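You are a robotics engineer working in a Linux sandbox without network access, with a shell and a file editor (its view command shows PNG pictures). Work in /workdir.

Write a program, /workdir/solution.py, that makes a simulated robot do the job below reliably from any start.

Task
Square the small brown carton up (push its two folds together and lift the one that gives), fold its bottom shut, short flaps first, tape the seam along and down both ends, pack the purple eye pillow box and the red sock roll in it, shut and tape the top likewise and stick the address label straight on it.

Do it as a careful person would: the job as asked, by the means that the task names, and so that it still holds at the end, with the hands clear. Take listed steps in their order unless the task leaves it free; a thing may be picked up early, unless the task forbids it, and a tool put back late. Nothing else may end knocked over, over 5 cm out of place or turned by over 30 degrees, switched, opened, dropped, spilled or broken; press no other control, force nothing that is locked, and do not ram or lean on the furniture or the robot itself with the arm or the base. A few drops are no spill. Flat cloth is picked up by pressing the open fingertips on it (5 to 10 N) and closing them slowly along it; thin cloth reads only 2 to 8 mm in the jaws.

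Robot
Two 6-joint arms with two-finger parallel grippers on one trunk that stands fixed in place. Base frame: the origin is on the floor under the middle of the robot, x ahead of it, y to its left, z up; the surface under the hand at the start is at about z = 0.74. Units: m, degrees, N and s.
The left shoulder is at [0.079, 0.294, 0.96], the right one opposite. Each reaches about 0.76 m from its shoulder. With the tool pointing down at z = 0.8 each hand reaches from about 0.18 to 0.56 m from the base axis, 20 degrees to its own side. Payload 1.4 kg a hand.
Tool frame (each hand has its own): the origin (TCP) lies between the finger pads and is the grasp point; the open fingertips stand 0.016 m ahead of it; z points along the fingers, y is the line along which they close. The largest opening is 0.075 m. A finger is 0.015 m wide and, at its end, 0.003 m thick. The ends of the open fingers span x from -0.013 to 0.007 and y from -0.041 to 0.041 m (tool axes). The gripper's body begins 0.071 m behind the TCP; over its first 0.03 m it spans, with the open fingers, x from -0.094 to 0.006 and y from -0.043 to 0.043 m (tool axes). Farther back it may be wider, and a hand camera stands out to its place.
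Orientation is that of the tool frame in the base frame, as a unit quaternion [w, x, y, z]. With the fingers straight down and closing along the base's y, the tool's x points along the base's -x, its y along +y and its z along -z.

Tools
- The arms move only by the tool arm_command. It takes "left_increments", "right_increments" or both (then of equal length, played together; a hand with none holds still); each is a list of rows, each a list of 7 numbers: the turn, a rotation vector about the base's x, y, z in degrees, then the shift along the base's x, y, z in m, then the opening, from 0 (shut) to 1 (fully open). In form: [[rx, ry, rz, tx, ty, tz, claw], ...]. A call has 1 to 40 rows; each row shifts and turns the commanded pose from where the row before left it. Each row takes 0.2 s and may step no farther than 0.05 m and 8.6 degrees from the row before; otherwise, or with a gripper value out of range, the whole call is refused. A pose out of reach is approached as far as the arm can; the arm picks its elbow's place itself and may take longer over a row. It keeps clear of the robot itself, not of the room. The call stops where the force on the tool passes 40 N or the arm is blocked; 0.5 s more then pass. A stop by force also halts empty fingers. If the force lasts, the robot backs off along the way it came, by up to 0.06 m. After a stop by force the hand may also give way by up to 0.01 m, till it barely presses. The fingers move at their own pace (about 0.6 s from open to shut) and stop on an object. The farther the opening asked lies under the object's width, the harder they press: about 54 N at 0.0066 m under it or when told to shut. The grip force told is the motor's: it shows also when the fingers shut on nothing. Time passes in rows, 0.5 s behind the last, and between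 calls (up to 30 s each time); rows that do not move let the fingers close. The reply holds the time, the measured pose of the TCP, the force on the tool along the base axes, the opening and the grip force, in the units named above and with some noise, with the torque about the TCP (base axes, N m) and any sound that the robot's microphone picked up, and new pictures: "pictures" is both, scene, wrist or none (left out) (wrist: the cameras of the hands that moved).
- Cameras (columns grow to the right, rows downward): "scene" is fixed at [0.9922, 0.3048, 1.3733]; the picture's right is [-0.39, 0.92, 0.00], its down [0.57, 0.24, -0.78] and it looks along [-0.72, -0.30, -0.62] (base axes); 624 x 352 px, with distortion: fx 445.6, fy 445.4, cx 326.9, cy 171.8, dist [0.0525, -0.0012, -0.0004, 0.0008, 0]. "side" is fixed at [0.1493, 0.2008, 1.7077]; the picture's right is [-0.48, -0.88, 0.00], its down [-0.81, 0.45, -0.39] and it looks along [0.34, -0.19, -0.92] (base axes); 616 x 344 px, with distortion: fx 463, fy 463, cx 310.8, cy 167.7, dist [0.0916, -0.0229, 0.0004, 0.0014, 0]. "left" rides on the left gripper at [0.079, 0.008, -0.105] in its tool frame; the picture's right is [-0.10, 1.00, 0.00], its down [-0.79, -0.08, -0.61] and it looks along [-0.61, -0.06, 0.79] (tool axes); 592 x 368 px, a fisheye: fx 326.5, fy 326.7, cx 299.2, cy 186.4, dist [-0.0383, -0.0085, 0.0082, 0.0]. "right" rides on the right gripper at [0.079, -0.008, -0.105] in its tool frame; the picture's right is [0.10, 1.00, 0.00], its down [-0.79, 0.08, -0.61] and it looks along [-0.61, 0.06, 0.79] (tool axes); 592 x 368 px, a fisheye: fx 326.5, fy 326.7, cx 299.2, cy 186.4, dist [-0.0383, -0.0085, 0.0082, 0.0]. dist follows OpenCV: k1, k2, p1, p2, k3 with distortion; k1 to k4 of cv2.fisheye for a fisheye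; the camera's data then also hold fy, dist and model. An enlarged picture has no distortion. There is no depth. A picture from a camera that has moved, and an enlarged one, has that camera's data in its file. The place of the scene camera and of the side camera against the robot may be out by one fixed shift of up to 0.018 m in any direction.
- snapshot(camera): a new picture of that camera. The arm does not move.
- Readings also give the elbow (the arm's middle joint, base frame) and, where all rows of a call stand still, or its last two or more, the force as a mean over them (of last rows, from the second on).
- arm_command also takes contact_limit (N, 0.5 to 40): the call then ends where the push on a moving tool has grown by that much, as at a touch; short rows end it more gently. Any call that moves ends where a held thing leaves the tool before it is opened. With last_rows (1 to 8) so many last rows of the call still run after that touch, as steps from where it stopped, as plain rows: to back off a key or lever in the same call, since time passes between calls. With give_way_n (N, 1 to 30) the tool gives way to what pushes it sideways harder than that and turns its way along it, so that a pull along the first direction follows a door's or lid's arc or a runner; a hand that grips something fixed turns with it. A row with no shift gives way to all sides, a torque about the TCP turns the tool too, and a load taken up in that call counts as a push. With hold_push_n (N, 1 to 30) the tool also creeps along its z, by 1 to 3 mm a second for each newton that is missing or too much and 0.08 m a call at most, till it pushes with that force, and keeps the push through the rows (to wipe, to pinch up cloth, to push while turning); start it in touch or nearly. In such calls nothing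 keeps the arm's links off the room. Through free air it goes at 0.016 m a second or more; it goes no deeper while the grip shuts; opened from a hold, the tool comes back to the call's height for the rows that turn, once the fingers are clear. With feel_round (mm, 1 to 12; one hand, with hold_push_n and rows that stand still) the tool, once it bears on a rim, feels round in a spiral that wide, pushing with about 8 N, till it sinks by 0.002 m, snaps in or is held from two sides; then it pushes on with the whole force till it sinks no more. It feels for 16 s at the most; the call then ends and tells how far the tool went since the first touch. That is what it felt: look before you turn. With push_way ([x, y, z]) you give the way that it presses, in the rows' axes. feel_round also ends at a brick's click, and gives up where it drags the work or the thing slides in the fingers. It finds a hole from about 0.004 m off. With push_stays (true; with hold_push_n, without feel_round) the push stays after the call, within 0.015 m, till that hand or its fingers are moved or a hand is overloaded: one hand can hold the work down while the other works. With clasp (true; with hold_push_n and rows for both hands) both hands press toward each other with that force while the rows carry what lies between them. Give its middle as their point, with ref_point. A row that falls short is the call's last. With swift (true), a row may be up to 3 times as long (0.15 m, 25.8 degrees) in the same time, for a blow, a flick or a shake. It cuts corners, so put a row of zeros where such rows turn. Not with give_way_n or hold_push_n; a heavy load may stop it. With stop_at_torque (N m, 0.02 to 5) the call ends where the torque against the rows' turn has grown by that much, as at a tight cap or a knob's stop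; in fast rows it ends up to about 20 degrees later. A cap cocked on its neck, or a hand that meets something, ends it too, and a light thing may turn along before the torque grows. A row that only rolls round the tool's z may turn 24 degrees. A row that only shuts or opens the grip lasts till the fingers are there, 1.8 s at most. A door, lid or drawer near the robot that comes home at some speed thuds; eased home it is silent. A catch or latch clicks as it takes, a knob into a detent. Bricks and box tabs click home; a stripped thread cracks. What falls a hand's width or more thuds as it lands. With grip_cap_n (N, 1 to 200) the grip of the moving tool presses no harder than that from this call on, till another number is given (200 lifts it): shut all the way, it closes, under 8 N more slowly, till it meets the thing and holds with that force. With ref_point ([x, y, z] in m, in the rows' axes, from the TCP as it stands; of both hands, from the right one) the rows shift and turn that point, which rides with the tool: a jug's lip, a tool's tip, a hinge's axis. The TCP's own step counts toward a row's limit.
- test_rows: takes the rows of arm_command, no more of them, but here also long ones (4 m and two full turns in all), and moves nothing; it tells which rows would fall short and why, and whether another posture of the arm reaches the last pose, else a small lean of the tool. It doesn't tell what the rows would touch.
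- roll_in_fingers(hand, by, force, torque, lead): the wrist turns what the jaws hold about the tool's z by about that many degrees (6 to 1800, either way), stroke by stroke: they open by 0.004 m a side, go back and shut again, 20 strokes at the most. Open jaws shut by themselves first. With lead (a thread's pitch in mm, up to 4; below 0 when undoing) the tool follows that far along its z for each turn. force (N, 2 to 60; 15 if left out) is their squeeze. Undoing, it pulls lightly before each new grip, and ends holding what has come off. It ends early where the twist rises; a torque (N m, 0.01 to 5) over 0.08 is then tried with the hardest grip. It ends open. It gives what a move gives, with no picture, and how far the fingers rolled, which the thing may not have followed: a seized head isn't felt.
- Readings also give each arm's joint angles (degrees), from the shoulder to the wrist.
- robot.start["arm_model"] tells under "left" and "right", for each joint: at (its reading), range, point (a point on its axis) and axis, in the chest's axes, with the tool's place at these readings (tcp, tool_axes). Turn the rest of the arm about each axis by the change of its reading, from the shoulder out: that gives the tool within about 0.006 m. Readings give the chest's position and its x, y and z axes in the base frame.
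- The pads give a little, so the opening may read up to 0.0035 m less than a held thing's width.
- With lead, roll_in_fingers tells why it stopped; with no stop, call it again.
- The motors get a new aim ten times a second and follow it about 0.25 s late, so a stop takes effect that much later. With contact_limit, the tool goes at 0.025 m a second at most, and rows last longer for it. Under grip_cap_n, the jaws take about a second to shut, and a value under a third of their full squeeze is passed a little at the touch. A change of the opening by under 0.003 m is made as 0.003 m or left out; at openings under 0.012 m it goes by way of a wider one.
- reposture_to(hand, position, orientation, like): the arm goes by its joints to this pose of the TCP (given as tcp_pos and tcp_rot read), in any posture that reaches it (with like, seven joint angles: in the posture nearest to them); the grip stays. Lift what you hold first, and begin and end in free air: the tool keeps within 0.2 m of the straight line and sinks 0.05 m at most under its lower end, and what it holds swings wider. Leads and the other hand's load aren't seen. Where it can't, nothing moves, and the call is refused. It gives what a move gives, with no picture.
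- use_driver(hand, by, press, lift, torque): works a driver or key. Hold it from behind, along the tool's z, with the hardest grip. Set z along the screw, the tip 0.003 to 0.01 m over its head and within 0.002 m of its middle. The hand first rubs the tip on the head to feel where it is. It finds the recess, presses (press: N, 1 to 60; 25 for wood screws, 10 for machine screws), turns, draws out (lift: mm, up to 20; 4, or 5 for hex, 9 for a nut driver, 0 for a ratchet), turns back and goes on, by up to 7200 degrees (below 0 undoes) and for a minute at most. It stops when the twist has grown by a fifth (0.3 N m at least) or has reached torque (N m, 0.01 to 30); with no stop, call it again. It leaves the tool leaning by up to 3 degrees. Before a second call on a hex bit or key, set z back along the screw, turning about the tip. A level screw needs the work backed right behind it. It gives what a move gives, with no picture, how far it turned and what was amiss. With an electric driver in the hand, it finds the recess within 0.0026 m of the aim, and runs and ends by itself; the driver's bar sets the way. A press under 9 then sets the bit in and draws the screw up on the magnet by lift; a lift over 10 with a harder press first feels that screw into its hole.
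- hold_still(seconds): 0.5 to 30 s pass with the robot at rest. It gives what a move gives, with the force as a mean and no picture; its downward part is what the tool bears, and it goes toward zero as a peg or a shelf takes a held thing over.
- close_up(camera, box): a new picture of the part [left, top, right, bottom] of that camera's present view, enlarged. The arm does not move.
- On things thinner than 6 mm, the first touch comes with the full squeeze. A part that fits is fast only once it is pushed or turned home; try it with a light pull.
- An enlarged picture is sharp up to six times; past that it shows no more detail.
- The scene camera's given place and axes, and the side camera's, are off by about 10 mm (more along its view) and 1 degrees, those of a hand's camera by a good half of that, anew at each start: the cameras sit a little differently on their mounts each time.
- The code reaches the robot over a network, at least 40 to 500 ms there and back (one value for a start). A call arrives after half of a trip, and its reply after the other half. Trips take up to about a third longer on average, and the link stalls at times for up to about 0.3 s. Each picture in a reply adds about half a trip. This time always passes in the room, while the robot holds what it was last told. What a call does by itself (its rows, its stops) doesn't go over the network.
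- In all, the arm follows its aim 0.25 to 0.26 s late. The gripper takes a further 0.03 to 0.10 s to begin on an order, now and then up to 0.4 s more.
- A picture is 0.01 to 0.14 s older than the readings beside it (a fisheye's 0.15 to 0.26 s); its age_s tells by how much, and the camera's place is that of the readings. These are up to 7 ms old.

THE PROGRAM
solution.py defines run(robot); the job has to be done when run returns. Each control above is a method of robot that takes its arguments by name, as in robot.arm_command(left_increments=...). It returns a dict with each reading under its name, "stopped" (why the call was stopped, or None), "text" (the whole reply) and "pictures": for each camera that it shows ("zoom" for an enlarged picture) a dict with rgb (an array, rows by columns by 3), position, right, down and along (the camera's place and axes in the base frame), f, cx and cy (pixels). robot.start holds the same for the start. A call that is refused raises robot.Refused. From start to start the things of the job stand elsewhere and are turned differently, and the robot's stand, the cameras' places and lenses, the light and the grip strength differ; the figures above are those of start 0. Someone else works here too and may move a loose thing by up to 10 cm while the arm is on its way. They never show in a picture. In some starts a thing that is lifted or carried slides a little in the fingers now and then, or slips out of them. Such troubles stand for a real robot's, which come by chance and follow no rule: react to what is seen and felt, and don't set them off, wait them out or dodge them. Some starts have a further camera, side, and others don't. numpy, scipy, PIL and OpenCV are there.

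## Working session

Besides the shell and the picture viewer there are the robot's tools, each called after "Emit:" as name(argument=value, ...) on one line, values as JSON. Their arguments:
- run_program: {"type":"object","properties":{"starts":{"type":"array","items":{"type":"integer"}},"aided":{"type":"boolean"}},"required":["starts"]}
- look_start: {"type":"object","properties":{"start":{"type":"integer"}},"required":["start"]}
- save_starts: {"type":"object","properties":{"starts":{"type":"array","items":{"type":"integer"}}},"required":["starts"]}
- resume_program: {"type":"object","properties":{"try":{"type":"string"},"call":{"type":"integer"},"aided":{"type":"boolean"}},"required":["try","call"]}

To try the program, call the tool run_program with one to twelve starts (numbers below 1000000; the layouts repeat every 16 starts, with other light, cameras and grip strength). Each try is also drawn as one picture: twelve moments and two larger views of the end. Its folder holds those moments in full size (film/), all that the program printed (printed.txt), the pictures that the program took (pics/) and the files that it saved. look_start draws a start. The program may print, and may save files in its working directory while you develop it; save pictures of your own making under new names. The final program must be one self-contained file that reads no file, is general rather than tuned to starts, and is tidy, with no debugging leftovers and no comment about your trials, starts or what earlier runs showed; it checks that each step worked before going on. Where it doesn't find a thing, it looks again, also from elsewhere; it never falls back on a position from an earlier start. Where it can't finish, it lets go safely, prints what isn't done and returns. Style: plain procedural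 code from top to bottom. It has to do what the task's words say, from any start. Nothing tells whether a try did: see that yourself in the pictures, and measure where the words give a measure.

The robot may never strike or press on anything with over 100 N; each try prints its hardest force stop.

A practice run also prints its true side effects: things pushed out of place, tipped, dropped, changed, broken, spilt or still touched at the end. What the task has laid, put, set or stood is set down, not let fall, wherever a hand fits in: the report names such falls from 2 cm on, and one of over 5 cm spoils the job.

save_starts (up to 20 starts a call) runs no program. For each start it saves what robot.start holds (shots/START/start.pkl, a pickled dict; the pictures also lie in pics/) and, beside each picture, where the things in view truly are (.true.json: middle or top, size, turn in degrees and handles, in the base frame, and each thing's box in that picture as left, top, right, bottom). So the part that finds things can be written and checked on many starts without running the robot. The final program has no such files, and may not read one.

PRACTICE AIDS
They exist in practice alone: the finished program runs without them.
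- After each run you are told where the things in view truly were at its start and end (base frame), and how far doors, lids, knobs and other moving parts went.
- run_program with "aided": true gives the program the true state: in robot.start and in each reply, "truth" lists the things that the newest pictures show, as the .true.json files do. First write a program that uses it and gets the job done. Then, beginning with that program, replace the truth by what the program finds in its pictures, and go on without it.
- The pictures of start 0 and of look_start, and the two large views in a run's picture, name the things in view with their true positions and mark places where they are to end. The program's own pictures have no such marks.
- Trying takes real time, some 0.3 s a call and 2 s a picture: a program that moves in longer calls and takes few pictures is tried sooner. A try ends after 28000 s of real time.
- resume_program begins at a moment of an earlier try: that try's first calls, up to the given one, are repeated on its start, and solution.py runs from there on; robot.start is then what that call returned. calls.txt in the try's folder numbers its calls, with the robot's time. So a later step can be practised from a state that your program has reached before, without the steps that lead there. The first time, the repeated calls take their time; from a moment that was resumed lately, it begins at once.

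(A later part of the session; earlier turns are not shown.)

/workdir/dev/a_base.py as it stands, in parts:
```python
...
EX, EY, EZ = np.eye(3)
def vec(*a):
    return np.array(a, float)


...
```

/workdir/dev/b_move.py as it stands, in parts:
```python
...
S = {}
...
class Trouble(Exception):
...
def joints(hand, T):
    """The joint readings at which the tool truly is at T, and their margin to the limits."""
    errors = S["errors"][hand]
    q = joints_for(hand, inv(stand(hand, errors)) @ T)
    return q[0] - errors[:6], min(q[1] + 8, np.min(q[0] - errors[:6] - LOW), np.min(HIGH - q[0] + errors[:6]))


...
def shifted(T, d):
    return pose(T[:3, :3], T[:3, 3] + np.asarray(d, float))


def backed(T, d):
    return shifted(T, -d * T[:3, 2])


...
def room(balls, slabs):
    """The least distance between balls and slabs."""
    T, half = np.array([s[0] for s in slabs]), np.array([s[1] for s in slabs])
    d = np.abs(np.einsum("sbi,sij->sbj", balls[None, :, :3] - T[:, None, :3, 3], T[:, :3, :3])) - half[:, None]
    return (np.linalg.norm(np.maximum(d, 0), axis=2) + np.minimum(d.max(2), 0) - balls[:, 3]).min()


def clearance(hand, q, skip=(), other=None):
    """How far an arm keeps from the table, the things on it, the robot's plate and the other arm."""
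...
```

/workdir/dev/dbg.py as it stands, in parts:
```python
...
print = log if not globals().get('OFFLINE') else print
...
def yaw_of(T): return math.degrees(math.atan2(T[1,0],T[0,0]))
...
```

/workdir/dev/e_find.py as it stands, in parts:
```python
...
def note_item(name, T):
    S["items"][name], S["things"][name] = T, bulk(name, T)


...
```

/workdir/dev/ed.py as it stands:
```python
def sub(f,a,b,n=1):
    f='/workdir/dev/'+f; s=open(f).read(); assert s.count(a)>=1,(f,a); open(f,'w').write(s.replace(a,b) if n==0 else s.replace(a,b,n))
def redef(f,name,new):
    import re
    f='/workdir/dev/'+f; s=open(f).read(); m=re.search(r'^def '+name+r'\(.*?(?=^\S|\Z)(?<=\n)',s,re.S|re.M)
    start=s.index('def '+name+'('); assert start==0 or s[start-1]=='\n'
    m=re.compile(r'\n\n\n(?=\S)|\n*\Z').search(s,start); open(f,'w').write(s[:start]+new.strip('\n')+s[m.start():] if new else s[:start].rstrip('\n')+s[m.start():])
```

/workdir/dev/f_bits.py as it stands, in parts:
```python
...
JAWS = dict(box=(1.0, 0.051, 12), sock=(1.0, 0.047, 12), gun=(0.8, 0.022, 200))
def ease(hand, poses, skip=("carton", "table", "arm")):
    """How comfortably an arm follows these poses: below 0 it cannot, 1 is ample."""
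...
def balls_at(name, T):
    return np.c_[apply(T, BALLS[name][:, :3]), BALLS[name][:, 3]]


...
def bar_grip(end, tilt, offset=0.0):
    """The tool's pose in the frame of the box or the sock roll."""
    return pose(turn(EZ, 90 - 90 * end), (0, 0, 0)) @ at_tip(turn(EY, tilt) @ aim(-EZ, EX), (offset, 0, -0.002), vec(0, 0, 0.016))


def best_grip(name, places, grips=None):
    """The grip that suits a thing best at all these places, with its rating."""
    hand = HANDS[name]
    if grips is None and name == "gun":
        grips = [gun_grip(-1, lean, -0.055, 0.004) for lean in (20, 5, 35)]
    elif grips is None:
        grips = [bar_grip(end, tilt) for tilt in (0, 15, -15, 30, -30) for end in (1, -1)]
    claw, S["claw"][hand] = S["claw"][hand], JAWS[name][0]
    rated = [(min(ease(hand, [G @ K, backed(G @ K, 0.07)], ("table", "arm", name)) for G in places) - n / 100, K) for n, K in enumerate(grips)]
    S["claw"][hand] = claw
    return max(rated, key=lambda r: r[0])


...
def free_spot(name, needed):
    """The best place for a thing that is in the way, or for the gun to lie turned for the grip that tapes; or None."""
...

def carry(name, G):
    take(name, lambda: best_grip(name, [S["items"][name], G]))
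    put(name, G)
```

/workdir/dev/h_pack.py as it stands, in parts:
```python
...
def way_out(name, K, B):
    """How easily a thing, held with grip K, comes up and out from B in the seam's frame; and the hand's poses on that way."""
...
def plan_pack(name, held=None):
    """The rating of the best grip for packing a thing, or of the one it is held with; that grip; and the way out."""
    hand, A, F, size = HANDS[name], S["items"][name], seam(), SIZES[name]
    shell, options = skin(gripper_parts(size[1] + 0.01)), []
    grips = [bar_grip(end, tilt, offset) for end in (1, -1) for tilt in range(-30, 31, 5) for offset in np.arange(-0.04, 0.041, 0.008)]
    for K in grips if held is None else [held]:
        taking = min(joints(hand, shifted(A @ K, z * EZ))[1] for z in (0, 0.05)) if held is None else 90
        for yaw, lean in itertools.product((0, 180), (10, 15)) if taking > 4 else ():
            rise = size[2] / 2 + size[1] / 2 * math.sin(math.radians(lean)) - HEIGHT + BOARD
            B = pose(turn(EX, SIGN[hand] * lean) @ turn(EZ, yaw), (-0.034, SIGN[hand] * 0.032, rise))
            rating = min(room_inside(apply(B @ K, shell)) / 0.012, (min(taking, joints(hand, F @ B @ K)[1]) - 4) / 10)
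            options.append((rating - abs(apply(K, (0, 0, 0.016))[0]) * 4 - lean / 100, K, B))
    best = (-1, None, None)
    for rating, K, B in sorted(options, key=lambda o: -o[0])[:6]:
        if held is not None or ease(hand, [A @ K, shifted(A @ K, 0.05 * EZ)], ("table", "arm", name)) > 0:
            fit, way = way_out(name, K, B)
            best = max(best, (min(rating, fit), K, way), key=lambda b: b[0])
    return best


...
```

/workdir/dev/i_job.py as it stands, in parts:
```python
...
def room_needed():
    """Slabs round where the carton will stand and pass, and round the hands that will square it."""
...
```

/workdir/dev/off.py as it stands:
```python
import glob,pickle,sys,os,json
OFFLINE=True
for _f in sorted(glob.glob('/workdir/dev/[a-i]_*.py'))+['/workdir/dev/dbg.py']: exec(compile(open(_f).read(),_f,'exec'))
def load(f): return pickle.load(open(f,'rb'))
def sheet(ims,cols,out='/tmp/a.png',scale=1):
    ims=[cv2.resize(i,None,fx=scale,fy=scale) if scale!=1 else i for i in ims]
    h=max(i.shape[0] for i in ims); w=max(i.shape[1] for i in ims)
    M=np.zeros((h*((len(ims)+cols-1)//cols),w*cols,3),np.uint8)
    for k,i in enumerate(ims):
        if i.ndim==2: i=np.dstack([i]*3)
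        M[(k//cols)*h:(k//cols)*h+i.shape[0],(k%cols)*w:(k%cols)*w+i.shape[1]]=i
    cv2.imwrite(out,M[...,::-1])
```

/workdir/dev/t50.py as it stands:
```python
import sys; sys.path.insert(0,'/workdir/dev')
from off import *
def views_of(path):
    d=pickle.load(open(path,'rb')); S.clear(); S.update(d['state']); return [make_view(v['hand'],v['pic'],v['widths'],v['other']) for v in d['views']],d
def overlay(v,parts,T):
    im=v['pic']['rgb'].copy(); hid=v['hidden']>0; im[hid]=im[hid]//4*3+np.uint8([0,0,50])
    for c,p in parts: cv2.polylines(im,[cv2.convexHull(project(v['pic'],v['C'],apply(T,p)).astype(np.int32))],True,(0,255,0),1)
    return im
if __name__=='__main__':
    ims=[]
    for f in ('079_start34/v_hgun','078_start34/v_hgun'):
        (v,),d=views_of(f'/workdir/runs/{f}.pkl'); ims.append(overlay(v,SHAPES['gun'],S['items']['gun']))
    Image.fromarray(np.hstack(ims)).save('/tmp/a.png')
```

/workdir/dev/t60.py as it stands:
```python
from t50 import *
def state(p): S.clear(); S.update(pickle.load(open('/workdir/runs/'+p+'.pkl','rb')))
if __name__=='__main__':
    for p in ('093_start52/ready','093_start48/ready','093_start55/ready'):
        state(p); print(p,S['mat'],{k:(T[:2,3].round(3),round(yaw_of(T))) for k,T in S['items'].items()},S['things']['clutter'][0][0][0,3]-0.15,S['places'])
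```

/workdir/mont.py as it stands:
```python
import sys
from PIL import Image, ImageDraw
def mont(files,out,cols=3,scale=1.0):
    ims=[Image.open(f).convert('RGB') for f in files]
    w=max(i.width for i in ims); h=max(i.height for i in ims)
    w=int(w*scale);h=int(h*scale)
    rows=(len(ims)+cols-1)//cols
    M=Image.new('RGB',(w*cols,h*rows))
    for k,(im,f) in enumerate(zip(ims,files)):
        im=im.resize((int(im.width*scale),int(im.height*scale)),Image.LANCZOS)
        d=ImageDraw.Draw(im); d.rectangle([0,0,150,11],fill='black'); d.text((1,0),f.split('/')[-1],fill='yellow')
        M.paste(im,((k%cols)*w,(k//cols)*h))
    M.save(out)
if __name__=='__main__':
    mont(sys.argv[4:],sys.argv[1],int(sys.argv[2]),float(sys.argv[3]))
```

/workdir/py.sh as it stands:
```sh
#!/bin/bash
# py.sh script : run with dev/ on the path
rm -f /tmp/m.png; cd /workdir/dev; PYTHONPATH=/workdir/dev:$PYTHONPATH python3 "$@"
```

```bash
cd /workdir; ls runs/116_start107; ls runs/116_start107/pics | tail -12; cat dev/e_find.py
```

```text
calls.txt
clear.pkl
film
film.png
log.txt
pics
printed.txt
ready.pkl
shut1.pkl
solution.py
stood.pkl
tape1.pkl
trouble1.pkl
turned.pkl
v_c01.pkl
v_c02.pkl
v_c03.pkl
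v_c04.pkl
v_c05.pkl
v_c06.pkl
v_c07.pkl
v_c08.pkl
v_c09.pkl
v_c10.pkl
v_c11.pkl
v_c12.pkl
v_c13.pkl
v_c14.pkl
v_c15.pkl
v_h01gun.pkl
v_h02gun.pkl
v_h03sock.pkl
v_h04sock.pkl
v_h05sock.pkl
v_h06box.pkl
v_h07box.pkl
v_h08box.pkl
v_h09gun.pkl
v_h10gun.pkl
v_h11box.pkl
v_t0.pkl
z_tape1.png
455_left.json
455_left.png
457_left.json
457_left.png
459_left.json
459_left.png
469_left.json
469_left.png
471_right.json
471_right.png
474_left.json
474_left.png


# ---------------------------------------------------------------- finding the loose things
# Each thing's frame has x along its length and z up. The gun's x runs from the handle to the roller,
# the label's from its free end to its far end.

def brick(*half):
    return block(*[(-h, h) for h in half])


def disc(x, y, radius, zs):
    return [(x + radius * math.cos(a), y + radius * math.sin(a), z) for a in np.arange(16) * math.pi / 8 for z in zs]


SHAPES = dict(box=[("purple", brick(0.0625, 0.026, 0.018)), ("light", block((-0.038, 0.038), (-0.017, 0.017), (0.018,)))],
              sock=[("wool", brick(0.058, 0.013, 0.008) + brick(0.047, 0.026, 0.009) + brick(0.047, 0.015, 0.02)),
                    ("light", block((-0.02, 0.02), (-0.022, 0.022), (0.018,)))],
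              gun=[("red", block((-0.153, -0.029), (-0.029, -0.004), (-0.014, 0.014))),
                   ("orange", disc(0.0355, 0.009, 0.0545, (-0.023, 0.025))), ("red", disc(0.0355, 0.009, 0.037, (0.027,)))],
              label=[("dark", block((-0.033, 0.085), (-0.06, 0.06), (-0.075, -0.001))), ("light", block((-0.057, 0.057), (-0.038, 0.038), (0,)))])
BULK = dict(box=[((0, 0, 0), (0.0625, 0.026, 0.018))], sock=[((0, 0, 0), (0.058, 0.026, 0.02))],
            gun=[((0.0355, 0.009, 0), (0.05, 0.05, 0.029)), ((-0.09, -0.0165, 0), (0.063, 0.014, 0.016)), ((0.12, -0.04, 0), (0.033, 0.022, 0.027))],
            label=[((0.026, 0, -0.038), (0.059, 0.06, 0.037)), ((0, 0, 0), (0.057, 0.038, 0.001))])
HANDS = dict(gun="right", sock="right", box="left", label="left")
LEVELS = dict(box=0.018, sock=0.02, gun=0.029, label=0.075)


def colours(view):
    """For each colour of the things, how much each pixel speaks for it or against it; 0 where the arms hide it."""
    if "colours" not in view:
        red, blue = (view["tint"] - S["brown"][view["hand"]]).transpose(2, 0, 1)
        bright = cv2.GaussianBlur(view["pic"]["rgb"], (0, 0), 0.7).max(2).astype(np.float32)
        grey = np.minimum(0.2 - np.abs(red + 0.22), 0.25 - np.abs(blue - 0.35)) / 0.05
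        dark = np.minimum((0.53 - bright / np.percentile(bright[view["hidden"] == 0], 75)) / 0.08, grey)
        found = dict(purple=np.minimum((blue - 0.55) / 0.12, (0.22 - np.abs(red)) / 0.06), red=(red - 0.38) / 0.15,
                     orange=np.minimum((-0.22 - blue) / 0.12, (0.55 - red) / 0.1), dark=dark)
        found["light"] = -0.5 * np.clip(np.max(list(found.values()), 0), 0, 1)
        found.update(card=np.maximum(4 * view["like"] - 1.2, found["orange"]), paper=1 - 4 * view["like"], wool=found["red"])
        view["colours"] = {name: np.clip(c, -0.6, 1) * (1 - view["hidden"]) for name, c in found.items()}
    return view["colours"]


def paint(outlines, size):
    """For each pixel, one more than the number of the last outline that covers it."""
    canvas = np.zeros(size[::-1], np.uint8)
    for k, outline in outlines:
        cv2.fillConvexPoly(canvas, cv2.convexHull((outline * 16).astype(np.int32)), k + 1, shift=4)
    return canvas


def likeness(views, parts, T=np.eye(4)):
    """How much the pixels speak for convex parts at T, how many of their coloured ones show, and how many they have."""
    total = np.zeros(3)
    for view in views:
        outlines = [np.clip(project(view["pic"], view["C"], apply(T, points)), -200, 800) for _, points in parts]
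        low = np.vstack(outlines).min(0).astype(int) - 1
        names = list(dict.fromkeys(colour for colour, _ in parts))
        canvas = paint([(names.index(colour), o - low) for (colour, _), o in zip(parts, outlines)], np.vstack(outlines).max(0).astype(int) + 2 - low)
        (u, v), (rows, columns) = np.maximum(low, 0), view["hidden"].shape
        within = canvas[v - low[1]:max(0, rows - low[1]), u - low[0]:max(0, columns - low[0])]
        window = np.s_[v:v + within.shape[0], u:u + within.shape[1]]
        for k, colour in enumerate(names, 1):
            total[0] += colours(view)[colour][window][within == k].sum()
            if colour != "light":
                total[1:] += (1 - view["hidden"][window][within == k]).sum(), np.count_nonzero(canvas == k)
    return total


def shows(views, parts, T, least=0.35):
    speaks, shown, covered = likeness(views, parts, T)
    S["why"] = "%.2f/%.2f" % (speaks / max(shown, 1), shown / max(covered, 1))  # dev
    return speaks > least * shown and shown > 0.3 * covered


def climb(worth, x, steps, halvings):
    """Moves the numbers x to where they are worth the most, in ever smaller steps."""
    x, best = np.array(x, float), worth(x)
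    for k in range(halvings):
        moves = [s * d / 2 ** k for d in np.diag(steps) for s in (1, -1)]
        for _ in range(12):
            last = best
            for d in moves:
                value = worth(x + d)
                if value > best:
                    x, best = x + d, value
            if best == last:
                break
    return best, x


def spot(views, name, near=None):
    """The pose of a thing that lies on the table, within 0.14 m of near if that is given; None where it does not show."""
    z = TABLE + LEVELS[name]
    x, y = np.meshgrid(np.arange(0.1, 0.9, 0.004), np.arange(-0.8, 0.8, 0.004), indexing="ij")
    possible = (x > S["mat"][0] - 0.2) & (x < 0.78) & (np.abs(y - S["mat"][1] - 0.2 * SIGN[HANDS[name]]) < 0.42)
    if near is not None:
        possible &= np.hypot(x - near[0, 3], y - near[1, 3]) < 0.14
    for view in views:
        gun = [apply(S["items"]["gun"], points) for _, points in SHAPES["gun"] if "gun" in S["items"]]
        colours(view)["wool"] = colours(view)["red"] * ~grow(hull_mask(view["pic"], view["C"], gun), 6)
    maps = []
    for colour, points in SHAPES[name]:
        laid = [level_map(view, colours(view)[colour], z + 0.7 * np.max(points, 0)[2]) for view in views]
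        maps.append((sum(c * shown for c, shown in laid) / np.maximum(sum(shown for _, shown in laid), 1)).astype(np.float32))
    starts = []
    for yaw in range(-90, 90 if name in ("box", "sock") else 270, 12):
        canvas = paint(enumerate((np.array(points) @ turn(EZ, yaw).T)[:, 1::-1] / 0.004 + 40 for _, points in SHAPES[name]), (81, 81))
        total = possible * sum(cv2.filter2D(m, -1, (canvas == k).astype(np.float32)) for k, m in enumerate(maps, 1))
        starts.append((x.flat[total.argmax()], y.flat[total.argmax()], yaw))

    def placed(p):
        return pose(turn(EZ, p[2]), (p[0], p[1], z))

    def worth(p):
        return likeness(views, SHAPES[name], placed(p))[0]

    rough = max((climb(worth, p, (0.008, 0.008, 6), 1) for p in sorted(starts, key=worth)[-5:]), key=lambda found: found[0])
    T = placed(climb(worth, rough[1], (0.004, 0.004, 3), 4)[1])
    return T if shows(views, SHAPES[name], T) else None


def bulk(name, T):
    return [(T @ pose(np.eye(3), centre), vec(*half)) for centre, half in BULK[name]]


def note_item(name, T):
    S["items"][name], S["things"][name] = T, bulk(name, T)


def search(names):
    """Looks over the table, from more and more places, till these things are found."""
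    for hand in SIGN:
        wanted, views = [name for name in names if HANDS[name] == hand], []
        for k, (x, y, turned) in enumerate(((-0.09, 0.3, 0), (0.04, 0.4, 20), (-0.1, 0.45, -20), (0.05, 0.22, 0), (-0.08, 0.08, 0), (0.12, 0.4, -25))):
            if not wanted:
                break
            try:
                views.append(watch(hand, vec(S["mat"][0] + x, S["mat"][1] + SIGN[hand] * y, TABLE), 0.4, 60, SIGN[hand] * turned))
            except Trouble:
                continue
            for name in list(wanted) if k else []:
                T = spot(views, name)
                if T is not None:
                    note_item(name, T)
                    wanted.remove(name)
        if wanted:
            raise Trouble(f"the {wanted[0]} is not to be seen")


def locate(name):
    """Takes a close look at a thing, following it where it no longer lies as it was last seen."""
    for k, turned in enumerate((0, 30, -30, 0, 30, -30)):
        near = S["items"][name]
        target = apply(near, dict(gun=(-0.02, 0, 0)).get(name, (0, 0, 0)))
        T = spot([watch(HANDS[name], target, 0.27 + 0.05 * (name == "gun") + 0.04 * (k % 3), 62, turned)], name, near)
        if T is not None:
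            note_item(name, T)
            tell_item(name)  # dev
            if np.linalg.norm((T - near)[:3, 3]) < 0.025:
                return T
        elif k in (1, 3):
            search([name])
    raise Trouble(f"the {name} is not to be seen well")


def survey():
    """Notes the leaflet that stands behind the mat, what may lie behind that, and the things of the job."""
    x, y = S["mat"]
    S["things"]["leaflet"] = [(pose(turn(EY, 20), (x + 0.235, y + 0.05, 0.873)), vec(0.012, 0.28, 0.145))]
    search(list(HANDS))
    behind = max(x + 0.27, max(box_corners(slab)[:, 0].max() for name in HANDS for slab in S["things"][name]) + 0.02)
    S["things"]["clutter"] = [(pose(np.eye(3), (behind + 0.15, y, TABLE)), vec(0.15, 0.7, 0.15))]


def flap_contrast(view, slabs, k):
    """How clearly the picture shows card that ends at the three free edges of a flap."""
    (T, half), eye, t, total = slabs[4 + k], view["C"][:3, 3], np.linspace(-0.9, 0.9, 18)[:, None], 0
    for way, out in ((EX, EZ), (EZ, EX), (EZ, -EX)):
        points = apply(T, (t * way + out) * half)
        at, inner = (project(view["pic"], view["C"], p) for p in (points, points - 0.005 * T[:3, :3] @ out))
        along = np.gradient(at, axis=0)
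        length = np.linalg.norm(along, axis=1)
        normal = along[:, ::-1] * (1, -1) / length[:, None]
        normal *= np.sign(((at - inner) * normal).sum(1))[:, None]
        far = np.linalg.norm(points - eye, axis=1)
        shown = cast(slabs[:4 + k] + slabs[5 + k:], eye, (points - eye) / far[:, None])[0] > far - 0.002
        shown &= (at > 4).all(1) & (at < np.array(view["hidden"].shape[::-1]) - 5).all(1) & (sample(view["hidden"], at) < 0.1)
        if shown.sum() > 3:
            tones = np.array([sample(view["tone"], at + d * normal)[shown].mean(0) for d in (-3, -1.5, 0, 1.5, 3)])
            step = np.linalg.norm(tones[2:] - tones[:-2], axis=1).max()
            card = sample(view["like"], at - 4 * normal)[shown].mean()
            total += (min(step, 0.5) * min(1, 2 * card) - 0.1) * length[shown].sum()
    return total


def fit_carton(views, guesses, loose, free):
    """The guess that suits the pictures best, the carton's pose, skew and flaps, and whether they show it clearly."""
    skew, flaps = S["carton"]["skew"], S["carton"]["flaps"].copy()

    def placed(T, x):
        centre = T[:3, 3] * (1, 1, 0)
        return pose(turn(EZ, x[2]), centre + (x[0], x[1], 0)) @ shifted(T, -centre), x[3] if loose else skew, flaps

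    def panels(T, x):
        return [("card", box_corners(slab)) for slab in carton_slabs(*placed(T, x))]

    def contrast(k, angle):
        flaps[k] = angle
        slabs = carton_slabs(*placed(guesses[best], x))
        return sum(flap_contrast(view, slabs, k) for view in views) * (1 - abs(angle - S["carton"]["flaps"][k]) / 220)

    found = [climb(lambda x: likeness(views, panels(T, x))[0], (0, 0, 0, skew), (0.02, 0.02, 6, 12), 3) for T in guesses]
    best = int(np.argmax([worth for worth, _ in found]))
    x = found[best][1]
    for reaches in ((10, 6, 4), (6, 4, 3)):
        for k in free:
            flaps[k] = max(range(-6, 136 if k % 2 else 94, 3), key=lambda angle: contrast(k, angle))
        x, share = fit_edges(views, lambda x: (carton_slabs(*placed(guesses[best], x)), [v["C"] for v in views]), x, (0.01, 0.01, 4, 6), reaches)
    S["share"] = share  # dev
    return best, placed(guesses[best], x), shows(views, panels(guesses[best], x), np.eye(4), 0.5) * share


def see_carton(*guesses, loose=False, free=()):
    """Looks at the carton with both hands and notes how it lies; returns which guess was right.

    A guess is a pose of the carton, which may be off by a shift and a turn on the table.
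    A loose carton may be skewed, and the free flaps may stand at any angle.
    """
    for turned in (0, 25, -25, 10):
        target = middle() + 0.01 * EZ
        try:
            S["views"] = [watch(hand, target, 0.38, 55, SIGN[hand] * turned) for hand in SIGN]
        except Trouble:
            withdraw()
            continue
        best, state, clear = fit_carton(S["views"], guesses or [S["carton"]["T"]], loose, free)
        if clear > 0.25:
            note_carton(*state)
        tell_carton(S["views"], clear, target)  # dev
        if clear > 0.5 and np.linalg.norm((middle() - target)[:2]) < 0.06:
            return best
    raise Trouble("the carton does not lie as it should")
```

```bash
cd /workdir; cat > /tmp/a1.py <<'E'
from t60 import *
state('116_start107/trouble1')
print({k:(T[:3,3].round(3),round(yaw_of(T))) for k,T in S['items'].items()}, S['mat'], S['claw'])
A=S['items']['box']
print('plan',plan_pack('box')[0])
print('best',best_grip('box',[A])[0])
for end in (1,-1):
  for tilt in (0,15,-15,30,-30):
    row=[]
    for off in (-0.04,-0.02,0,0.02,0.04):
        K=bar_grip(end,tilt,off); q,m=joints('left',A@K)
        row.append('%5.0f/%5.3f'%(m,clearance('left',q,('table','arm','box'))))
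    print(end,tilt,*row)
print(room(balls_at('box',A),S['things']['label']))
E
./py.sh /tmp/a1.py; python3 mont.py /tmp/m.png 2 1 runs/116_start107/pics/474_left.png runs/116_start107/pics/459_left.png
```

```text
{'box': (array([0.424, 0.286, 0.758]), -68), 'label': (array([0.52 , 0.36 , 0.815]), -10), 'gun': (array([ 0.482, -0.496,  0.769]), 49), 'sock': (array([ 0.41, -0.32,  0.76]), 4)} [ 0.496 -0.016] {'left': 1.0, 'right': 1.0}
plan -1
best -0.2573053258040395
1 0    19/-0.004    15/-0.009    12/-0.009     9/-0.002     6/-0.003
1 15    10/-0.010     7/-0.002     4/-0.001     1/0.002    -1/0.012
1 -15    26/0.003    23/-0.007    19/-0.010    16/-0.012    12/-0.002
1 30     0/-0.001    -3/-0.005    -5/0.002    -8/0.012   -10/0.023
1 -30    34/0.012    30/0.001    26/-0.008    22/-0.005    18/-0.014
-1 0    45/0.001    46/0.013    48/-0.002    49/0.001    51/-0.010
-1 15    56/0.015    53/-0.000    51/-0.001    47/-0.010    44/-0.004
-1 -15    31/-0.014    34/-0.002    36/0.009    39/-0.005    41/-0.002
-1 30    52/0.000    48/-0.004    45/-0.011    41/-0.007    37/0.001
-1 -30    14/-0.019    18/-0.012    22/0.002    26/0.002    29/-0.007
0.02819264230736203
```

View /tmp/m.png

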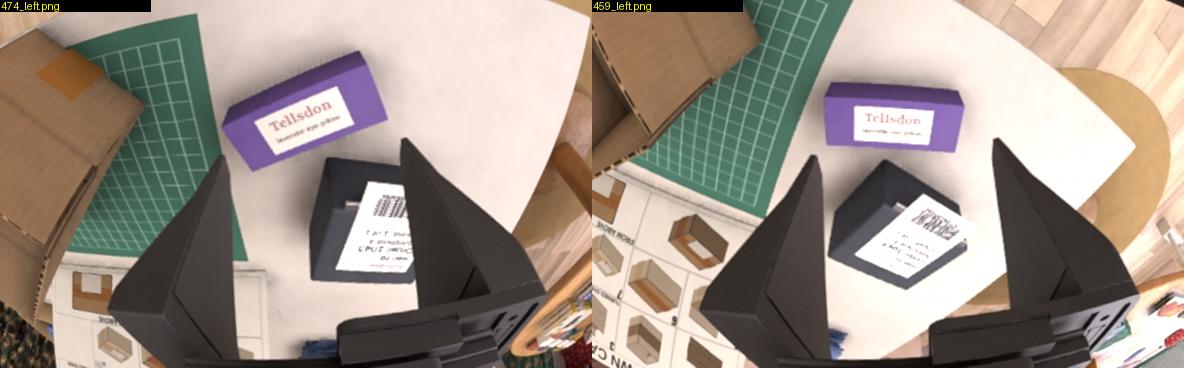

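```bash
cd /workdir; grep -h "   shift" runs/11[056]_start*/log.txt | awk '{print}' | python3 -c "
import sys,re
n=0
for l in sys.stdin:
    n+=1
    v=[float(x) for x in re.findall(r'-?\d+\.?\d*', l[l.rfind('['):])]
    if v and max(map(abs,v))>12: print(l.strip())
print(n)"; grep -il "moved\|someone" runs/11[056]_start*/printed.txt | head; cat dev/dbg.py | head -80; cat dev/t50.py | head -20
```

```text
shift 11 box [92. 34.] 0.92/0.57 [88. 35.  0.]
shift 6 box [-37.  29.] -0.13/0.48 [89. 32.  0.]
shift 11 box [  4. -10.] 0.81/1.00 [ 36. -54.   0.]
shift 12 box [123. -56.] 0.11/0.56 [ 36. -54.   0.]
shift 7 box [17. -8.] 0.26/0.97 [-81.  -9.   0.]
shift 13 sock [37. 68.] 0.50/0.75 [37. 74.  0.]
shift 11 box [18. 14.] 0.76/0.85 [58. 49.  0.]
shift 15 box [ 26. -70.] 0.65/0.74 [ 32. -82.   0.]
shift 4 sock [150. 100.] 0.00/0.00 [  1. -97.   0.]
628


# ---- development helpers
import pickle, time
from PIL import Image
np.set_printoptions(precision=4, suppress=True, linewidth=200)
def shot(name, cam, box=None):
    r = S['robot'].snapshot(camera=cam) if box is None else S['robot'].close_up(camera=cam, box=[int(b) for b in box])
    p = dict(list(r['pictures'].values())[0])
    Image.fromarray(p['rgb']).save(f'z_{name}.png')
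    S['truth'] = r.get('truth')
    pickle.dump(dict(pic=p, reply={k: v for k, v in S['reply'].items() if k != 'pictures'}, truth=r.get('truth')), open(f'z_{name}.pkl', 'wb'))
    return p
def cam0(cam):
    if 'cams' not in S: S['cams'] = {}
    if cam not in S['cams']:
        S['cams'][cam] = S['robot'].start.get('pictures', {}).get(cam) or S['robot'].snapshot(camera=cam)['pictures'][cam]
    return S['cams'][cam]
def zoom(name, cam, centre, half):
    p = cam0(cam); T = camera_pose(p)
    c = project(p, T, np.array(centre, float)); h = half * p['f'] / np.linalg.norm(np.array(centre) - T[:3, 3])
    H, W = p['rgb'].shape[:2]
    return shot(name, cam, [max(0, c[0] - h), max(0, c[1] - h), min(W, c[0] + h), min(H, c[1] + h)])
def truth(name):
    for t in S.get('truth') or []:
        if t['name'].endswith(name): return t
def angles():
    out = []
    for t in S.get('truth') or []:
        n = t['name'].replace('small brown carton', 'C')
        if 'now' in t: out.append(''.join(w[0] for w in n.split()[1:]) + '=%.0f' % t['now'])
        elif n == 'C': out.insert(0, 'C %s yaw %s tilt %s' % (t['centre'], t['yaw'], t['tilt']))
    return ' '.join(out[:1] + sorted(out[1:]))
def say(tag, *hands):
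    r = S['reply']
    for h in hands:
        M, G = tool(h), S['goal'][h]
        print(tag, h[0], 't', r['time'], 'p', M[:3, 3], 'err', ((M[:3, 3] - G[:3, 3]) * 1000).round(1), round(gap(M, G)[1], 1), 'F', r[h + '_wrist_force'], 'w', r[h + '_grip_width'], 'm %.0f' % joints(h, M)[1], (r['stopped'] or '')[:90])
def log(*a):
    with open('log.txt', 'a') as f: f.write(' '.join(str(x) for x in a) + '\n')
print = log if not globals().get('OFFLINE') else print

def true_place():
    S['truth'] = S['robot'].start['truth']
    b = truth('back wall'); c = truth('back top flap')['centre']; a = truth('left wall')['centre']
    d = np.array(a) - b['centre']; yaw = math.degrees(math.atan2(d[1], d[0])) - 90
    m = np.array(b['centre']) + unit(d * (1, 1, 0)) * 0.075
    return vec(m[0], m[1], yaw)
def save_state(name='state'):
    pickle.dump({k: v for k, v in S.items() if k not in ('robot', 'views', 'cams')} | {'reply': {k: v for k, v in S['reply'].items() if k != 'pictures'}}, open(name + '.pkl', 'wb'))

def load_state(robot, path):
    S.clear(); S.update(pickle.load(open('/workdir/runs/' + path + '.pkl', 'rb'))); S['robot'] = Seen(robot)
    if 'left_tcp_pos' in robot.start: S['reply'] = robot.start
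    S.setdefault('push', {h: (TIP, np.zeros(3)) for h in SIGN}); S.setdefault('weight', {h: (TIP, np.zeros(3)) for h in SIGN})
    S.setdefault('heard',[]); S.setdefault('looking',set()); S.setdefault('astray',set()); S.setdefault('held', {h: None for h in SIGN})
    if 'drag' not in S:
        S['drag'] = {}; S['lead'] = {}; S['told'] = {}; take_stock(SIGN)
def draw_fit(v, slabs, C=None, inner=True, name=None):
    C = v['C'] if C is None else C
    im = v['pic']['rgb'].copy(); hid = v['hidden'] > 0; im[hid] = im[hid] // 4 * 3 + np.uint8([0, 0, 50])
    e = find_edges(v, C, slabs, 3, inner)
    if e:
        for f, n, o, w in zip(e['found'], e['normal'], e['offset'], e['weight']):
            u = f - n * o; cv2.circle(im, (int(round(u[0])), int(round(u[1]))), 1, (0, 255, 0) if w > 0 and abs(o) < 1.8 else (255, 0, 0), -1)
    if name: Image.fromarray(im).save(f'z_{name}.png')
    return im
def keep_view(name, hand):
    v = look(hand); Image.fromarray(v['pic']['rgb']).save(f'z_{name}.png')
    pickle.dump(dict(pic=dict(v['pic']), C=v['C'], T=v['T'], q=v['q'], hand=hand), open(f'z_{name}.pkl', 'wb')); return v
def keep_zoom(name, hand, centre, half, aspect=0.65):
    p = cam0(hand); C = tool(hand) @ mount(hand, S['errors'][hand]); c = project(p, C, np.array(centre, float)); h = half * p['f'] / np.linalg.norm(centre - C[:3, 3])
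    box = [int(x) for x in (max(0, c[0] - h), max(0, c[1] - h * aspect), min(591, c[0] + h), min(367, c[1] + h * aspect))]
    z = dict(list(S['robot'].close_up(camera=hand, box=box)['pictures'].values())[0]); Image.fromarray(z['rgb']).save(f'z_{name}.png')
    N = tool(hand) ; told = read_pose(S['reply'], hand) @ mount(hand, np.zeros(18))
    pickle.dump(dict(pic=z, C=C @ inv(told) @ camera_pose(z), T=N, hand=hand), open(f'z_{name}.pkl', 'wb'))
ROLLER_=vec(0.141,-0.0495,0)
NAMES=['front','left','back','right']
def true_carton(tr=None, quiet=True):
    """(T, skew, flaps) from the truth of the scene and side cameras."""
import sys; sys.path.insert(0,'/workdir/dev')
from off import *
def views_of(path):
    d=pickle.load(open(path,'rb')); S.clear(); S.update(d['state']); return [make_view(v['hand'],v['pic'],v['widths'],v['other']) for v in d['views']],d
def overlay(v,parts,T):
    im=v['pic']['rgb'].copy(); hid=v['hidden']>0; im[hid]=im[hid]//4*3+np.uint8([0,0,50])
    for c,p in parts: cv2.polylines(im,[cv2.convexHull(project(v['pic'],v['C'],apply(T,p)).astype(np.int32))],True,(0,255,0),1)
    return im
if __name__=='__main__':
    ims=[]
    for f in ('079_start34/v_hgun','078_start34/v_hgun'):
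        (v,),d=views_of(f'/workdir/runs/{f}.pkl'); ims.append(overlay(v,SHAPES['gun'],S['items']['gun']))
    Image.fromarray(np.hstack(ims)).save('/tmp/a.png')
```

```bash
cd /workdir; cat > /tmp/e1.py <<'E'
from ed import *
sub('f_bits.py','''        grips = [bar_grip(end, tilt) for tilt in (0, 15, -15, 30, -30) for end in (1, -1)]
    claw, S["claw"][hand] = S["claw"][hand], JAWS[name][0]
    rated = [(min(ease(hand, [G @ K, backed(G @ K, 0.07)], ("table", "arm", name)) for G in places) - n / 100, K) for n, K in enumerate(grips)]
    S["claw"][hand] = claw
    return max(rated, key=lambda r: r[0])
''','''        grips = [bar_grip(end, tilt, offset) for offset in (0, 0.02, -0.02, 0.04, -0.04) for tilt in (0, 15, -15, 30, -30) for end in (1, -1)]
    claw, S["claw"][hand], best = S["claw"][hand], JAWS[name][0], (-9, None)
    for n, K in enumerate(grips):
        if n < 10 or best[0] < 0.3:
            rating = min(ease(hand, [G @ K, backed(G @ K, 0.07)], ("table", "arm", name)) for G in places)
            best = max(best, (rating - (n % 10 + n // 10) / 100, K), key=lambda b: b[0])
    S["claw"][hand] = claw
    return best
''')
sub('f_bits.py','''def carry(name, G):
''','''def carry(name, G):
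    if G is None:
        raise Trouble(f"there is no place to move the {name} to")
''')
sub('h_pack.py','''        taking = min(joints(hand, shifted(A @ K, z * EZ))[1] for z in (0, 0.05)) if held is None else 90
        for yaw, lean in itertools.product((0, 180), (10, 15)) if taking > 4 else ():
''','''        lifting = [A @ K, shifted(A @ K, 0.05 * EZ)]
        taking = min(joints(hand, T)[1] for T in lifting) if held is None else 90
        if taking < 4 or held is None and ease(hand, lifting, ("table", "arm", name)) < 0:
            continue
        for yaw, lean in itertools.product((0, 180), (10, 15)):
''')
sub('h_pack.py','''        if held is not None or ease(hand, [A @ K, shifted(A @ K, 0.05 * EZ)], ("table", "arm", name)) > 0:
            fit, way = way_out(name, K, B)
            best = max(best, (min(rating, fit), K, way), key=lambda b: b[0])
''','''        fit, way = way_out(name, K, B)
        best = max(best, (min(rating, fit), K, way), key=lambda b: b[0])
''')
E
./py.sh /tmp/e1.py; cat > /tmp/a2.py <<'E'
from t60 import *
import glob, time, builtins
state('116_start107/trouble1'); t=time.time(); print(plan_pack('box')[0], time.time()-t)
import t60
rng=np.random.default_rng(int(sys.argv[1]) if len(sys.argv)>1 else 0)
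seen=set()
for f in sorted(glob.glob('/workdir/runs/11[056]_start*/turned.pkl'))[::-1]:
    p=f[14:-4]; L=int(p.split('start')[1].split('/')[0])%16
    if L in seen: continue
    seen.add(L); out=[]
    for name in ('box','sock'):
        for k in range(3):
            state(p); A=S['items'][name]
            others=[s for n,th in S['things'].items() if n not in (name,'clutter') for s in th]
            for _ in range(100):
                a=rng.uniform(0,6.283); G=shifted(A,rng.uniform(0.05,0.1)*vec(math.cos(a),math.sin(a),0))
                if room(balls_at(name,G),others)>0.015 and balls_at(name,G)[:,0].min()>S['mat'][0]-0.2: break
            note_item(name,G); r=plan_pack(name)[0]; s='%.2f'%r
            if r<0.05:
                P=free_spot(name,room_needed()+S['things'][name])
                s+='(%.2f,%.2f room %.3f)'%(G[0,3],G[1,3],room(balls_at(name,G),others))
                if P is None: s+='NONE'
                else: note_item(name,P); s+='->%.2f'%plan_pack(name)[0]
            out.append(s)
    print(p,L,*out,flush=True)
E
timeout 560 ./py.sh /tmp/a2.py 2>&1 | grep -v "  spot"
```

```text
-1 0.7456314563751221
116_start118/turned 6 0.25 0.25 0.25 0.25 0.25 0.25
116_start117/turned 5 0.25 0.25 0.25 0.25 0.25 0.25
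116_start108/turned 12 0.25 0.25 0.25 0.25 0.25 0.25
116_start107/turned 11 0.25 0.25 -1.00(0.43,0.30 room 0.018)->0.25 0.25 0.25 0.25
116_start106/turned 10 0.25 -0.14(0.34,0.25 room 0.017)->0.25 0.25 0.25 0.25 0.25
116_start105/turned 9 0.25 -1.00(0.41,0.37 room 0.027)->0.25 0.25 0.25 0.25 0.25
116_start104/turned 8 0.25 0.25 0.25 0.21 0.25 0.25
116_start103/turned 7 0.24 0.24 0.24 0.25 0.25 0.25
115_start99/turned 3 0.25 0.25 0.25 0.25 0.25 0.25
115_start98/turned 2 0.25 0.25 0.25 0.25 0.25 0.25
115_start97/turned 1 0.25 0.25 0.25 0.25 0.25 0.25
115_start96/turned 0 -0.34(0.29,0.32 room 0.117)->0.25 0.25 0.24 0.25 0.25 0.25
115_start111/turned 15 -0.07(0.37,0.23 room 0.030)->0.25 0.25 0.24 0.25 0.25 0.25
115_start110/turned 14 0.25 0.25 0.25 0.25 0.25 0.25
115_start109/turned 13 0.25 0.25 0.25 0.25 0.25 0.25
115_start100/turned 4 -1.00(0.39,0.21 room 0.033)->0.25 0.25 0.25 0.24 0.25 0.25
```

```bash
cd /workdir; grep -n -A22 "^== shut1" runs/116_start117/log.txt | cut -c1-230; echo; grep -A22 "^== shut1" runs/116_start104/log.txt | cut -c1-230; sed -n 80,200p dev/dbg.py | grep -n "def " ; cat runs/116_start117/printed.txt | head -20
```

```text
38:== shut1 t 491 real 157 call 253
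39-9 see t 495 mid [ 0.479 -0.117  0.867] hd 42.8 sk 87.5 sh 0.84 [54 90 51 90] | off [2 2 0] 0.2 sk 87 [53 90 51 92]
40-tape 0.47 -26 [  0.589   0.956   1.043   0.47    0.04   50.     50.    345.      0.012   0.05 ]
41-gun [ 0.485 -0.489] 48 0.70/0.98 off [1 0 0] 0.1 tilt 0
42-   shift 9 gun [-1. -0.] 0.96/0.41 [-1. -0.  0.]
43-   shift 10 gun [ 1. -1.] 0.98/0.35 [-1. -0.  0.]
44-took gun 1.03 0.0218 [0. 0. 3.]
45-  slid gun [0. 0. 2.] 0.0218
46-  ! 326 609.9 the left forearm leant on something, up to 6 N
47-  ! 327 611.9 the left forearm leant on something, up to 13 N
48-  ! 328 613.1 the left forearm leant on something, up to 17 N
49-  ! 329 614.9 the left forearm leant on something, up to 22 N | stopped in row 2 (right hand): the arm was blocked; the commanded pose is now the measured one
50-RETRY t 615 call 329 a move was stopped in row 2 (right hand): the arm was blocked; the commanded pose is now the measured one ['tape_end', 'tape_seam', 'roll', 'move']
51-== trouble1 329
52-  ! 335 632.1 heard: snap
53-  realign right True [0.018 4.718]
54-  realign left True [0.008 1.949]
55-10 see t 663 mid [ 0.507 -0.137  0.867] hd 47.0 sk 86.9 sh 0.81 [54 90 90 90] | off [-1  1  0] 0.1 sk 87 [90 90 90 92]
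56-  slide left 0.7 [ 1.4  0.  80. ] [ 1.4  0.  80. ]
57-  slide right 0.7 [ 0.25  0.6  60.  ] [ 0.45  0.6  60.  ]
58-11 see t 705 mid [ 0.457 -0.127  0.867] hd 44.3 sk 87.1 sh 0.86 [54 90 90 90] | off [0 0 0] 0.1 sk 87 [90 90 90 92]
59-tape 0.77 -26 [  0.957   0.961   1.038   0.77    0.04   50.     50.    330.      0.003   0.064]
60-gun [ 0.482 -0.487] 50 0.71/0.99 off [0 0 0] 1.9 tilt 0

== shut1 t 462 real 144 call 264
9 see t 465 mid [ 0.424 -0.089  0.867] hd 42.7 sk 87.7 sh 0.78 [54 90 51 90] | off [3 0 0] 0.2 sk 87 [53 89 49 89]
tape 0.65 -50 [  0.709   0.966   1.036   0.648   0.04   50.     44.    352.5     0.015   0.049]
gun [ 0.432 -0.467] 48 0.67/1.00 off [ 0 -1  0] -0.2 tilt 0
   shift 11 gun [ 0. -5.] 0.92/0.44 [-0.  1.  0.]
   shift 12 gun [ 2. -4.] 0.96/0.39 [-0.  1.  0.]
took gun 1.03 0.0219 [2. 0. 0.]
  slid gun [-0.5  0.  -2. ] 0.0219
  ! 330 558.5 the left forearm leant on something, up to 6 N
[ 0.124 -0.056 53.    -4.     0.   ] roller [127.  -2. -56.] g 53 F [ 5. -1. -3.] C [ 3.  3. -0.] [90. 90. 90. 90.] slip [ 3. -2.  6.]
  ! 340 569.3 heard: snap
heard ['rip', 'rip', 'rip', 'rip', 'rip', 'rip', 'rip', 'rip', 'rip', 'rip', 'rip', 'rip', 'rip', 'rip', 'rip', 'rip', 'snap'] (0.124, np.float64(-0.056), 40)
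10 see t 607 mid [ 0.417 -0.089  0.867] hd 43.1 sk 90.0 sh 0.76 [90 90 90 90] | off [-2  0  0] 0.2 sk 87 [90 90 90 90]
  tape seen ['1.00/1.00', '0.97/0.95', '1.00/1.00', '1.00/1.00', '1.00/1.00', '0.98/1.00'] 0.15287879 0.5243152
== tape1 t 611 real 250 call 358
  slide left 0.7 [ 1.4  0.  80. ] [ 1.4  0.  80. ]
  slide right 0.7 [0.45 0.6  0.  ] [0.45 0.6  0.  ]
11 see t 652 mid [ 0.425 -0.035  0.867] hd 3.8 sk 90.0 sh 0.72 [90 90 90 90] | off [ 0 -4  0] 1.1 sk 87 [90 90 90 90]
roll 0.36 [ 0.4504 -0.0329  0.8185]
12 see t 693 mid [ 0.445 -0.038  0.819] hd 4.5 sk 90.0 sh 0.73 [0 0 0 0] | off [ 0 -2  0] 0.3 sk 87 [1 1 1 0]
stand up 0.95 left (30, -1, 0, 26) [0.425  0.01   0.7925]
13 see t 726 mid [0.432 0.002 0.792] hd 41.7 sk 90.0 sh 0.66 [0 0 0 0] | off [ 0 -2  0] 0.7 sk 87 [1 1 1 0]
== turned t 726 real 141 call 415
25:def tell(tag):
28:def true_things():
38:    def __init__(s, robot): s.r = robot; s.start = robot.start; s.Refused = getattr(robot, 'Refused', None); s.n = 0
39:    def __getattr__(s, k):
41:        def g(**a):
48:def rel(tag):
53:def know_carton():
55:def rel2(tag):
61:def dev_leaflet(): S['things']['leaflet']=[(pose(turn(EY,20),(S['mat'][0]+0.245,S['mat'][1],0.87)),vec(0.012,0.3,0.145))]; S['things'].pop('clutter',None)
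62:def trace(stage, aims):
66:def trace_gun(F,H,st):
70:def true_gun():
72:def peek(h,target,eye,name=None):
78:def lab(tag,D):
81:def dump_views(name, views, **more):
84:    def __getattr__(s,k):
86:        def g(**a):
93:def known(name):
96:def yaw_of(T): return math.degrees(math.atan2(T[1,0],T[0,0]))
97:def gauge(): return S.get('gauge',np.eye(4))
98:def set_gauge(a):
103:def tell_item(name):
108:def tell_carton(views, share, target):
118:def stage(name, f):
120:def guarded(f):
121:    def run(robot):
```

```bash
cd /workdir; cat dev/x55.py; cat dev/x54.py; grep -A40 "^def guarded" dev/dbg.py; grep -A12 "^def tell_trouble" dev/dbg.py; grep -A25 "^class Seen" dev/dbg.py; sed -n 318,334p runs/116_start117/calls.txt | cut -c1-200
```

```text
RUN=None
@guarded
def run(robot):
    load_state(robot,RUN+'/'+STATE); F=seam()
    print({k:v for k,v in robot.start.items() if 'right' in k})
    zoom('a','scene',apply(F,(0.12,0,0.0)),0.07); shot('r','right'); shot('l','left')
    try: zoom('b','side',apply(F,(0.12,0,0.0)),0.08)
    except Exception as e: print(e)
    print(truth('tape gun'))
RUN=None
@guarded
def run(robot):
    global move
    load_state(robot,RUN+'/'+STATE); S['n0']=N0
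    plain=move; H=gun_grip(1,15); n=[0]
    def traced(paths,*a,**k):
        plain(paths,*a,**k)
        if S['held']['right'] and 'right' in paths:
            F=seam(); G=inv(F)@S['goal']['right']@inv(H); r=apply(G,ROLLER)
            if 0.09<r[0]<0.15 and abs(r[1])<0.02 and r[2]<0.03:
                trace_gun(F,H,(r[0],r[2],math.degrees(math.atan2(-G[0,0],-G[2,0])))); print('    ',S['heard'][-2:],len(S['heard']),S['lead']['right'].round(),S['robot'].n+N0)
                if r[2]<-0.02 and n[0]<6:
                    n[0]+=1
                    if n[0] in (1,4,6): zoom('g%d'%n[0],'scene',apply(F,(0.11,0,0.03)),0.14)
    move=traced
    stage('tape1',tape_end)
def guarded(f):
    def run(robot):
        try: f(robot)
        except Trouble as e: print('TROUBLE',e,[(x.name,x.lineno) for x in traceback.extract_tb(e.__traceback__)][2:]); save_state('trouble')
        except Exception as e: print('CRASH',repr(e),[(x.name,x.line) for x in traceback.extract_tb(e.__traceback__)][-2:])
    return run

def folds(tag):
    c=true_carton(); T=gauge()@c['T']; a=math.radians(c['skew']); lf=apply(T,(0.11,-0.075,0)); rf=apply(T,(-0.11-0.15*math.cos(a),-0.075+0.15*math.sin(a),0)); A=np.array([T[:3,0]*(1,1,0),EZ])
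    print(tag,'sk',round(c['skew']),'lift',round(math.degrees(math.asin(-T[2,0]))),'lf',(lf*1000).round().astype(int)[1:],'L',(A@(tip('left')-lf)*1000).round().astype(int),'R',(A@(tip('right')-rf)*1000).round().astype(int),[(A@S['reply'][h+'_wrist_force']).round().astype(int).tolist() for h in SIGN])
def trace_pack(h,T):
    if not globals().get('TRACE'): return
    F=seam(); c=true_carton(); E=gauge()@c['T']; M=tool(h); name,K=S['held'][h]; t=truth(dict(sock='sock roll',box='pillow box')[name])
    print('  aim',(apply(inv(F),T[:3,3])*1000).round(),'z',(F[:3,:3].T@T[:3,2]).round(2),'x',(F[:3,:3].T@T[:3,0]).round(2),'err',((M-T)[:3,3]@F[:3,:3]*1000).round(),round(gap(M,T)[1],1),'m',round(joints(h,T)[1]),'C',((E-S['carton']['T'])[:3,3]@F[:3,:3]*1000).round(),c['flaps'][4:].round(),'it',t and ((apply(gauge(),t['centre'])-(M@inv(K))[:3,3])@F[:3,:3]*1000).round())
    S['k']=S.get('k',0)+1
    if S['k']>2: zoom('d%d'%S['k'],'scene',F[:3,3]+(0,0,0.08),0.17)
def tell_shift(name,view,G,x):
    S['nh']=S.get('nh',0)+1; dump_views('h%02d%s'%(S['nh'],name),[view],G=G,item=name)
    t=[t for t in (S.get('snaps') or [[]])[-1] if t['name'].endswith(dict(gun='tape gun',sock='sock roll',box='pillow box',label='address label')[name])]
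    print('   shift',S['nh'],name,(x*1000).round(),S['why'],t and (apply(inv(G)@gauge(),t[0]['centre'])*1000).round())
def tell_trouble(e):
    print('RETRY t',round(S['reply']['time']),'call',S['robot'].n+S.get('n0',0),e,[x.name for x in traceback.extract_tb(e.__traceback__)][3:])
    S['nt']=S.get('nt',0)+1; save_state('trouble%d'%S['nt']); print('== trouble%d'%S['nt'],S['robot'].n+S.get('n0',0))
    if globals().get('STOP') and S['nt']>=STOP: raise KeyError('stop')
def trace_fold(st,hands):
    if not globals().get('TRACE'): return
    F=seam(); A=F[:3,:3]; T0=S['carton']['T']; c=true_carton(); E=gauge()@c['T']; Fn=E@inv(T0)@F
    print(st,'C',((Fn-F)[:3,3]@A*1000).round().astype(int),round(heading(E),1),c['flaps'][4*upper_end():][:4].round().astype(int),'' if upper_end() else c['flaps'][4::2].round().astype(int),round(math.degrees(math.asin(Fn[2,1]))),*[f"{h[0]} {(apply(inv(Fn)@tool(h),inner_finger(h))*1000).round().astype(int)} e{((tip(h)-apply(S['goal'][h],TIP))@A*1000).round().astype(int)}" for h in hands])
def tell_trouble(e):
    print('RETRY t',round(S['reply']['time']),'call',S['robot'].n+S.get('n0',0),e,[x.name for x in traceback.extract_tb(e.__traceback__)][3:])
    S['nt']=S.get('nt',0)+1; save_state('trouble%d'%S['nt']); print('== trouble%d'%S['nt'],S['robot'].n+S.get('n0',0))
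    if globals().get('STOP') and S['nt']>=STOP: raise KeyError('stop')
def trace_fold(st,hands):
    if not globals().get('TRACE'): return
    F=seam(); A=F[:3,:3]; T0=S['carton']['T']; c=true_carton(); E=gauge()@c['T']; Fn=E@inv(T0)@F
    print(st,'C',((Fn-F)[:3,3]@A*1000).round().astype(int),round(heading(E),1),c['flaps'][4*upper_end():][:4].round().astype(int),'' if upper_end() else c['flaps'][4::2].round().astype(int),round(math.degrees(math.asin(Fn[2,1]))),*[f"{h[0]} {(apply(inv(Fn)@tool(h),inner_finger(h))*1000).round().astype(int)} e{((tip(h)-apply(S['goal'][h],TIP))@A*1000).round().astype(int)}" for h in hands])
class Seen(Spy):
    def __getattr__(s,k):
        f=Spy.__getattr__(s,k)
        def g(**a):
            out=f(**a)
            for t in out.get('truth') or []: S.setdefault('known',{})[t['name']]=t
            if k=='snapshot': S['snaps']=S.get('snaps',[])[-1:]+[out.get('truth') or []]; S['fresh']={t['name']:t for l in S['snaps'] for t in l}
            return out
        return g

def known(name):
    for k,t in S.get('known',{}).items():
        if k.endswith(name): return t
def yaw_of(T): return math.degrees(math.atan2(T[1,0],T[0,0]))
def gauge(): return S.get('gauge',np.eye(4))
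def set_gauge(a):
    if not known('back wall'): return
    b = known('back wall'); d = np.array(known('left wall')['centre']) - b['centre']; m = np.array(b['centre']) + unit(d * (1, 1, 0)) * 0.075
    S['gauge']=pose(turn(EZ,a[2]),(a[0],a[1],0))@inv(pose(turn(EZ,math.degrees(math.atan2(d[1], d[0])) - 90),(m[0],m[1],0)))
    print('place',np.round(a,3),'gauge',(np.array(a[:2])-m[:2]).round(3),round(yaw_of(S['gauge']),1),'mat',S['mat'])
def tell_item(name):
    t=known(dict(gun='tape gun',sock='sock roll',box='pillow box',label='address label')[name]); T=S['items'][name]; s=f'{name} {T[:2,3].round(3)} {yaw_of(T):.0f} {S["why"]}'
    if t:
        E=inv(gauge()@pose(turn(EZ,t['yaw']+90*(name!='gun')),t['centre']))@T; s+=f" off {(E[:3,3]*1000).round().astype(int)} {(yaw_of(E)+90)%180-90:.1f} tilt {t['tilt']}"
    print(s)
def tell_carton(views, share, target):
318 595.5 s arm_command
319 597.6 s arm_command
320 599.7 s arm_command
321 600.9 s arm_command
322 602.2 s arm_command
323 603.5 s arm_command
324 605.5 s arm_command
325 607.6 s arm_command
326 609.9 s arm_command
327 611.9 s arm_command
328 613.1 s arm_command
329 614.9 s arm_command
330 616.8 s arm_command
331 618.1 s arm_command
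332 619.6 s arm_command
333 621.2 s arm_command
334 622.7 s arm_command
```

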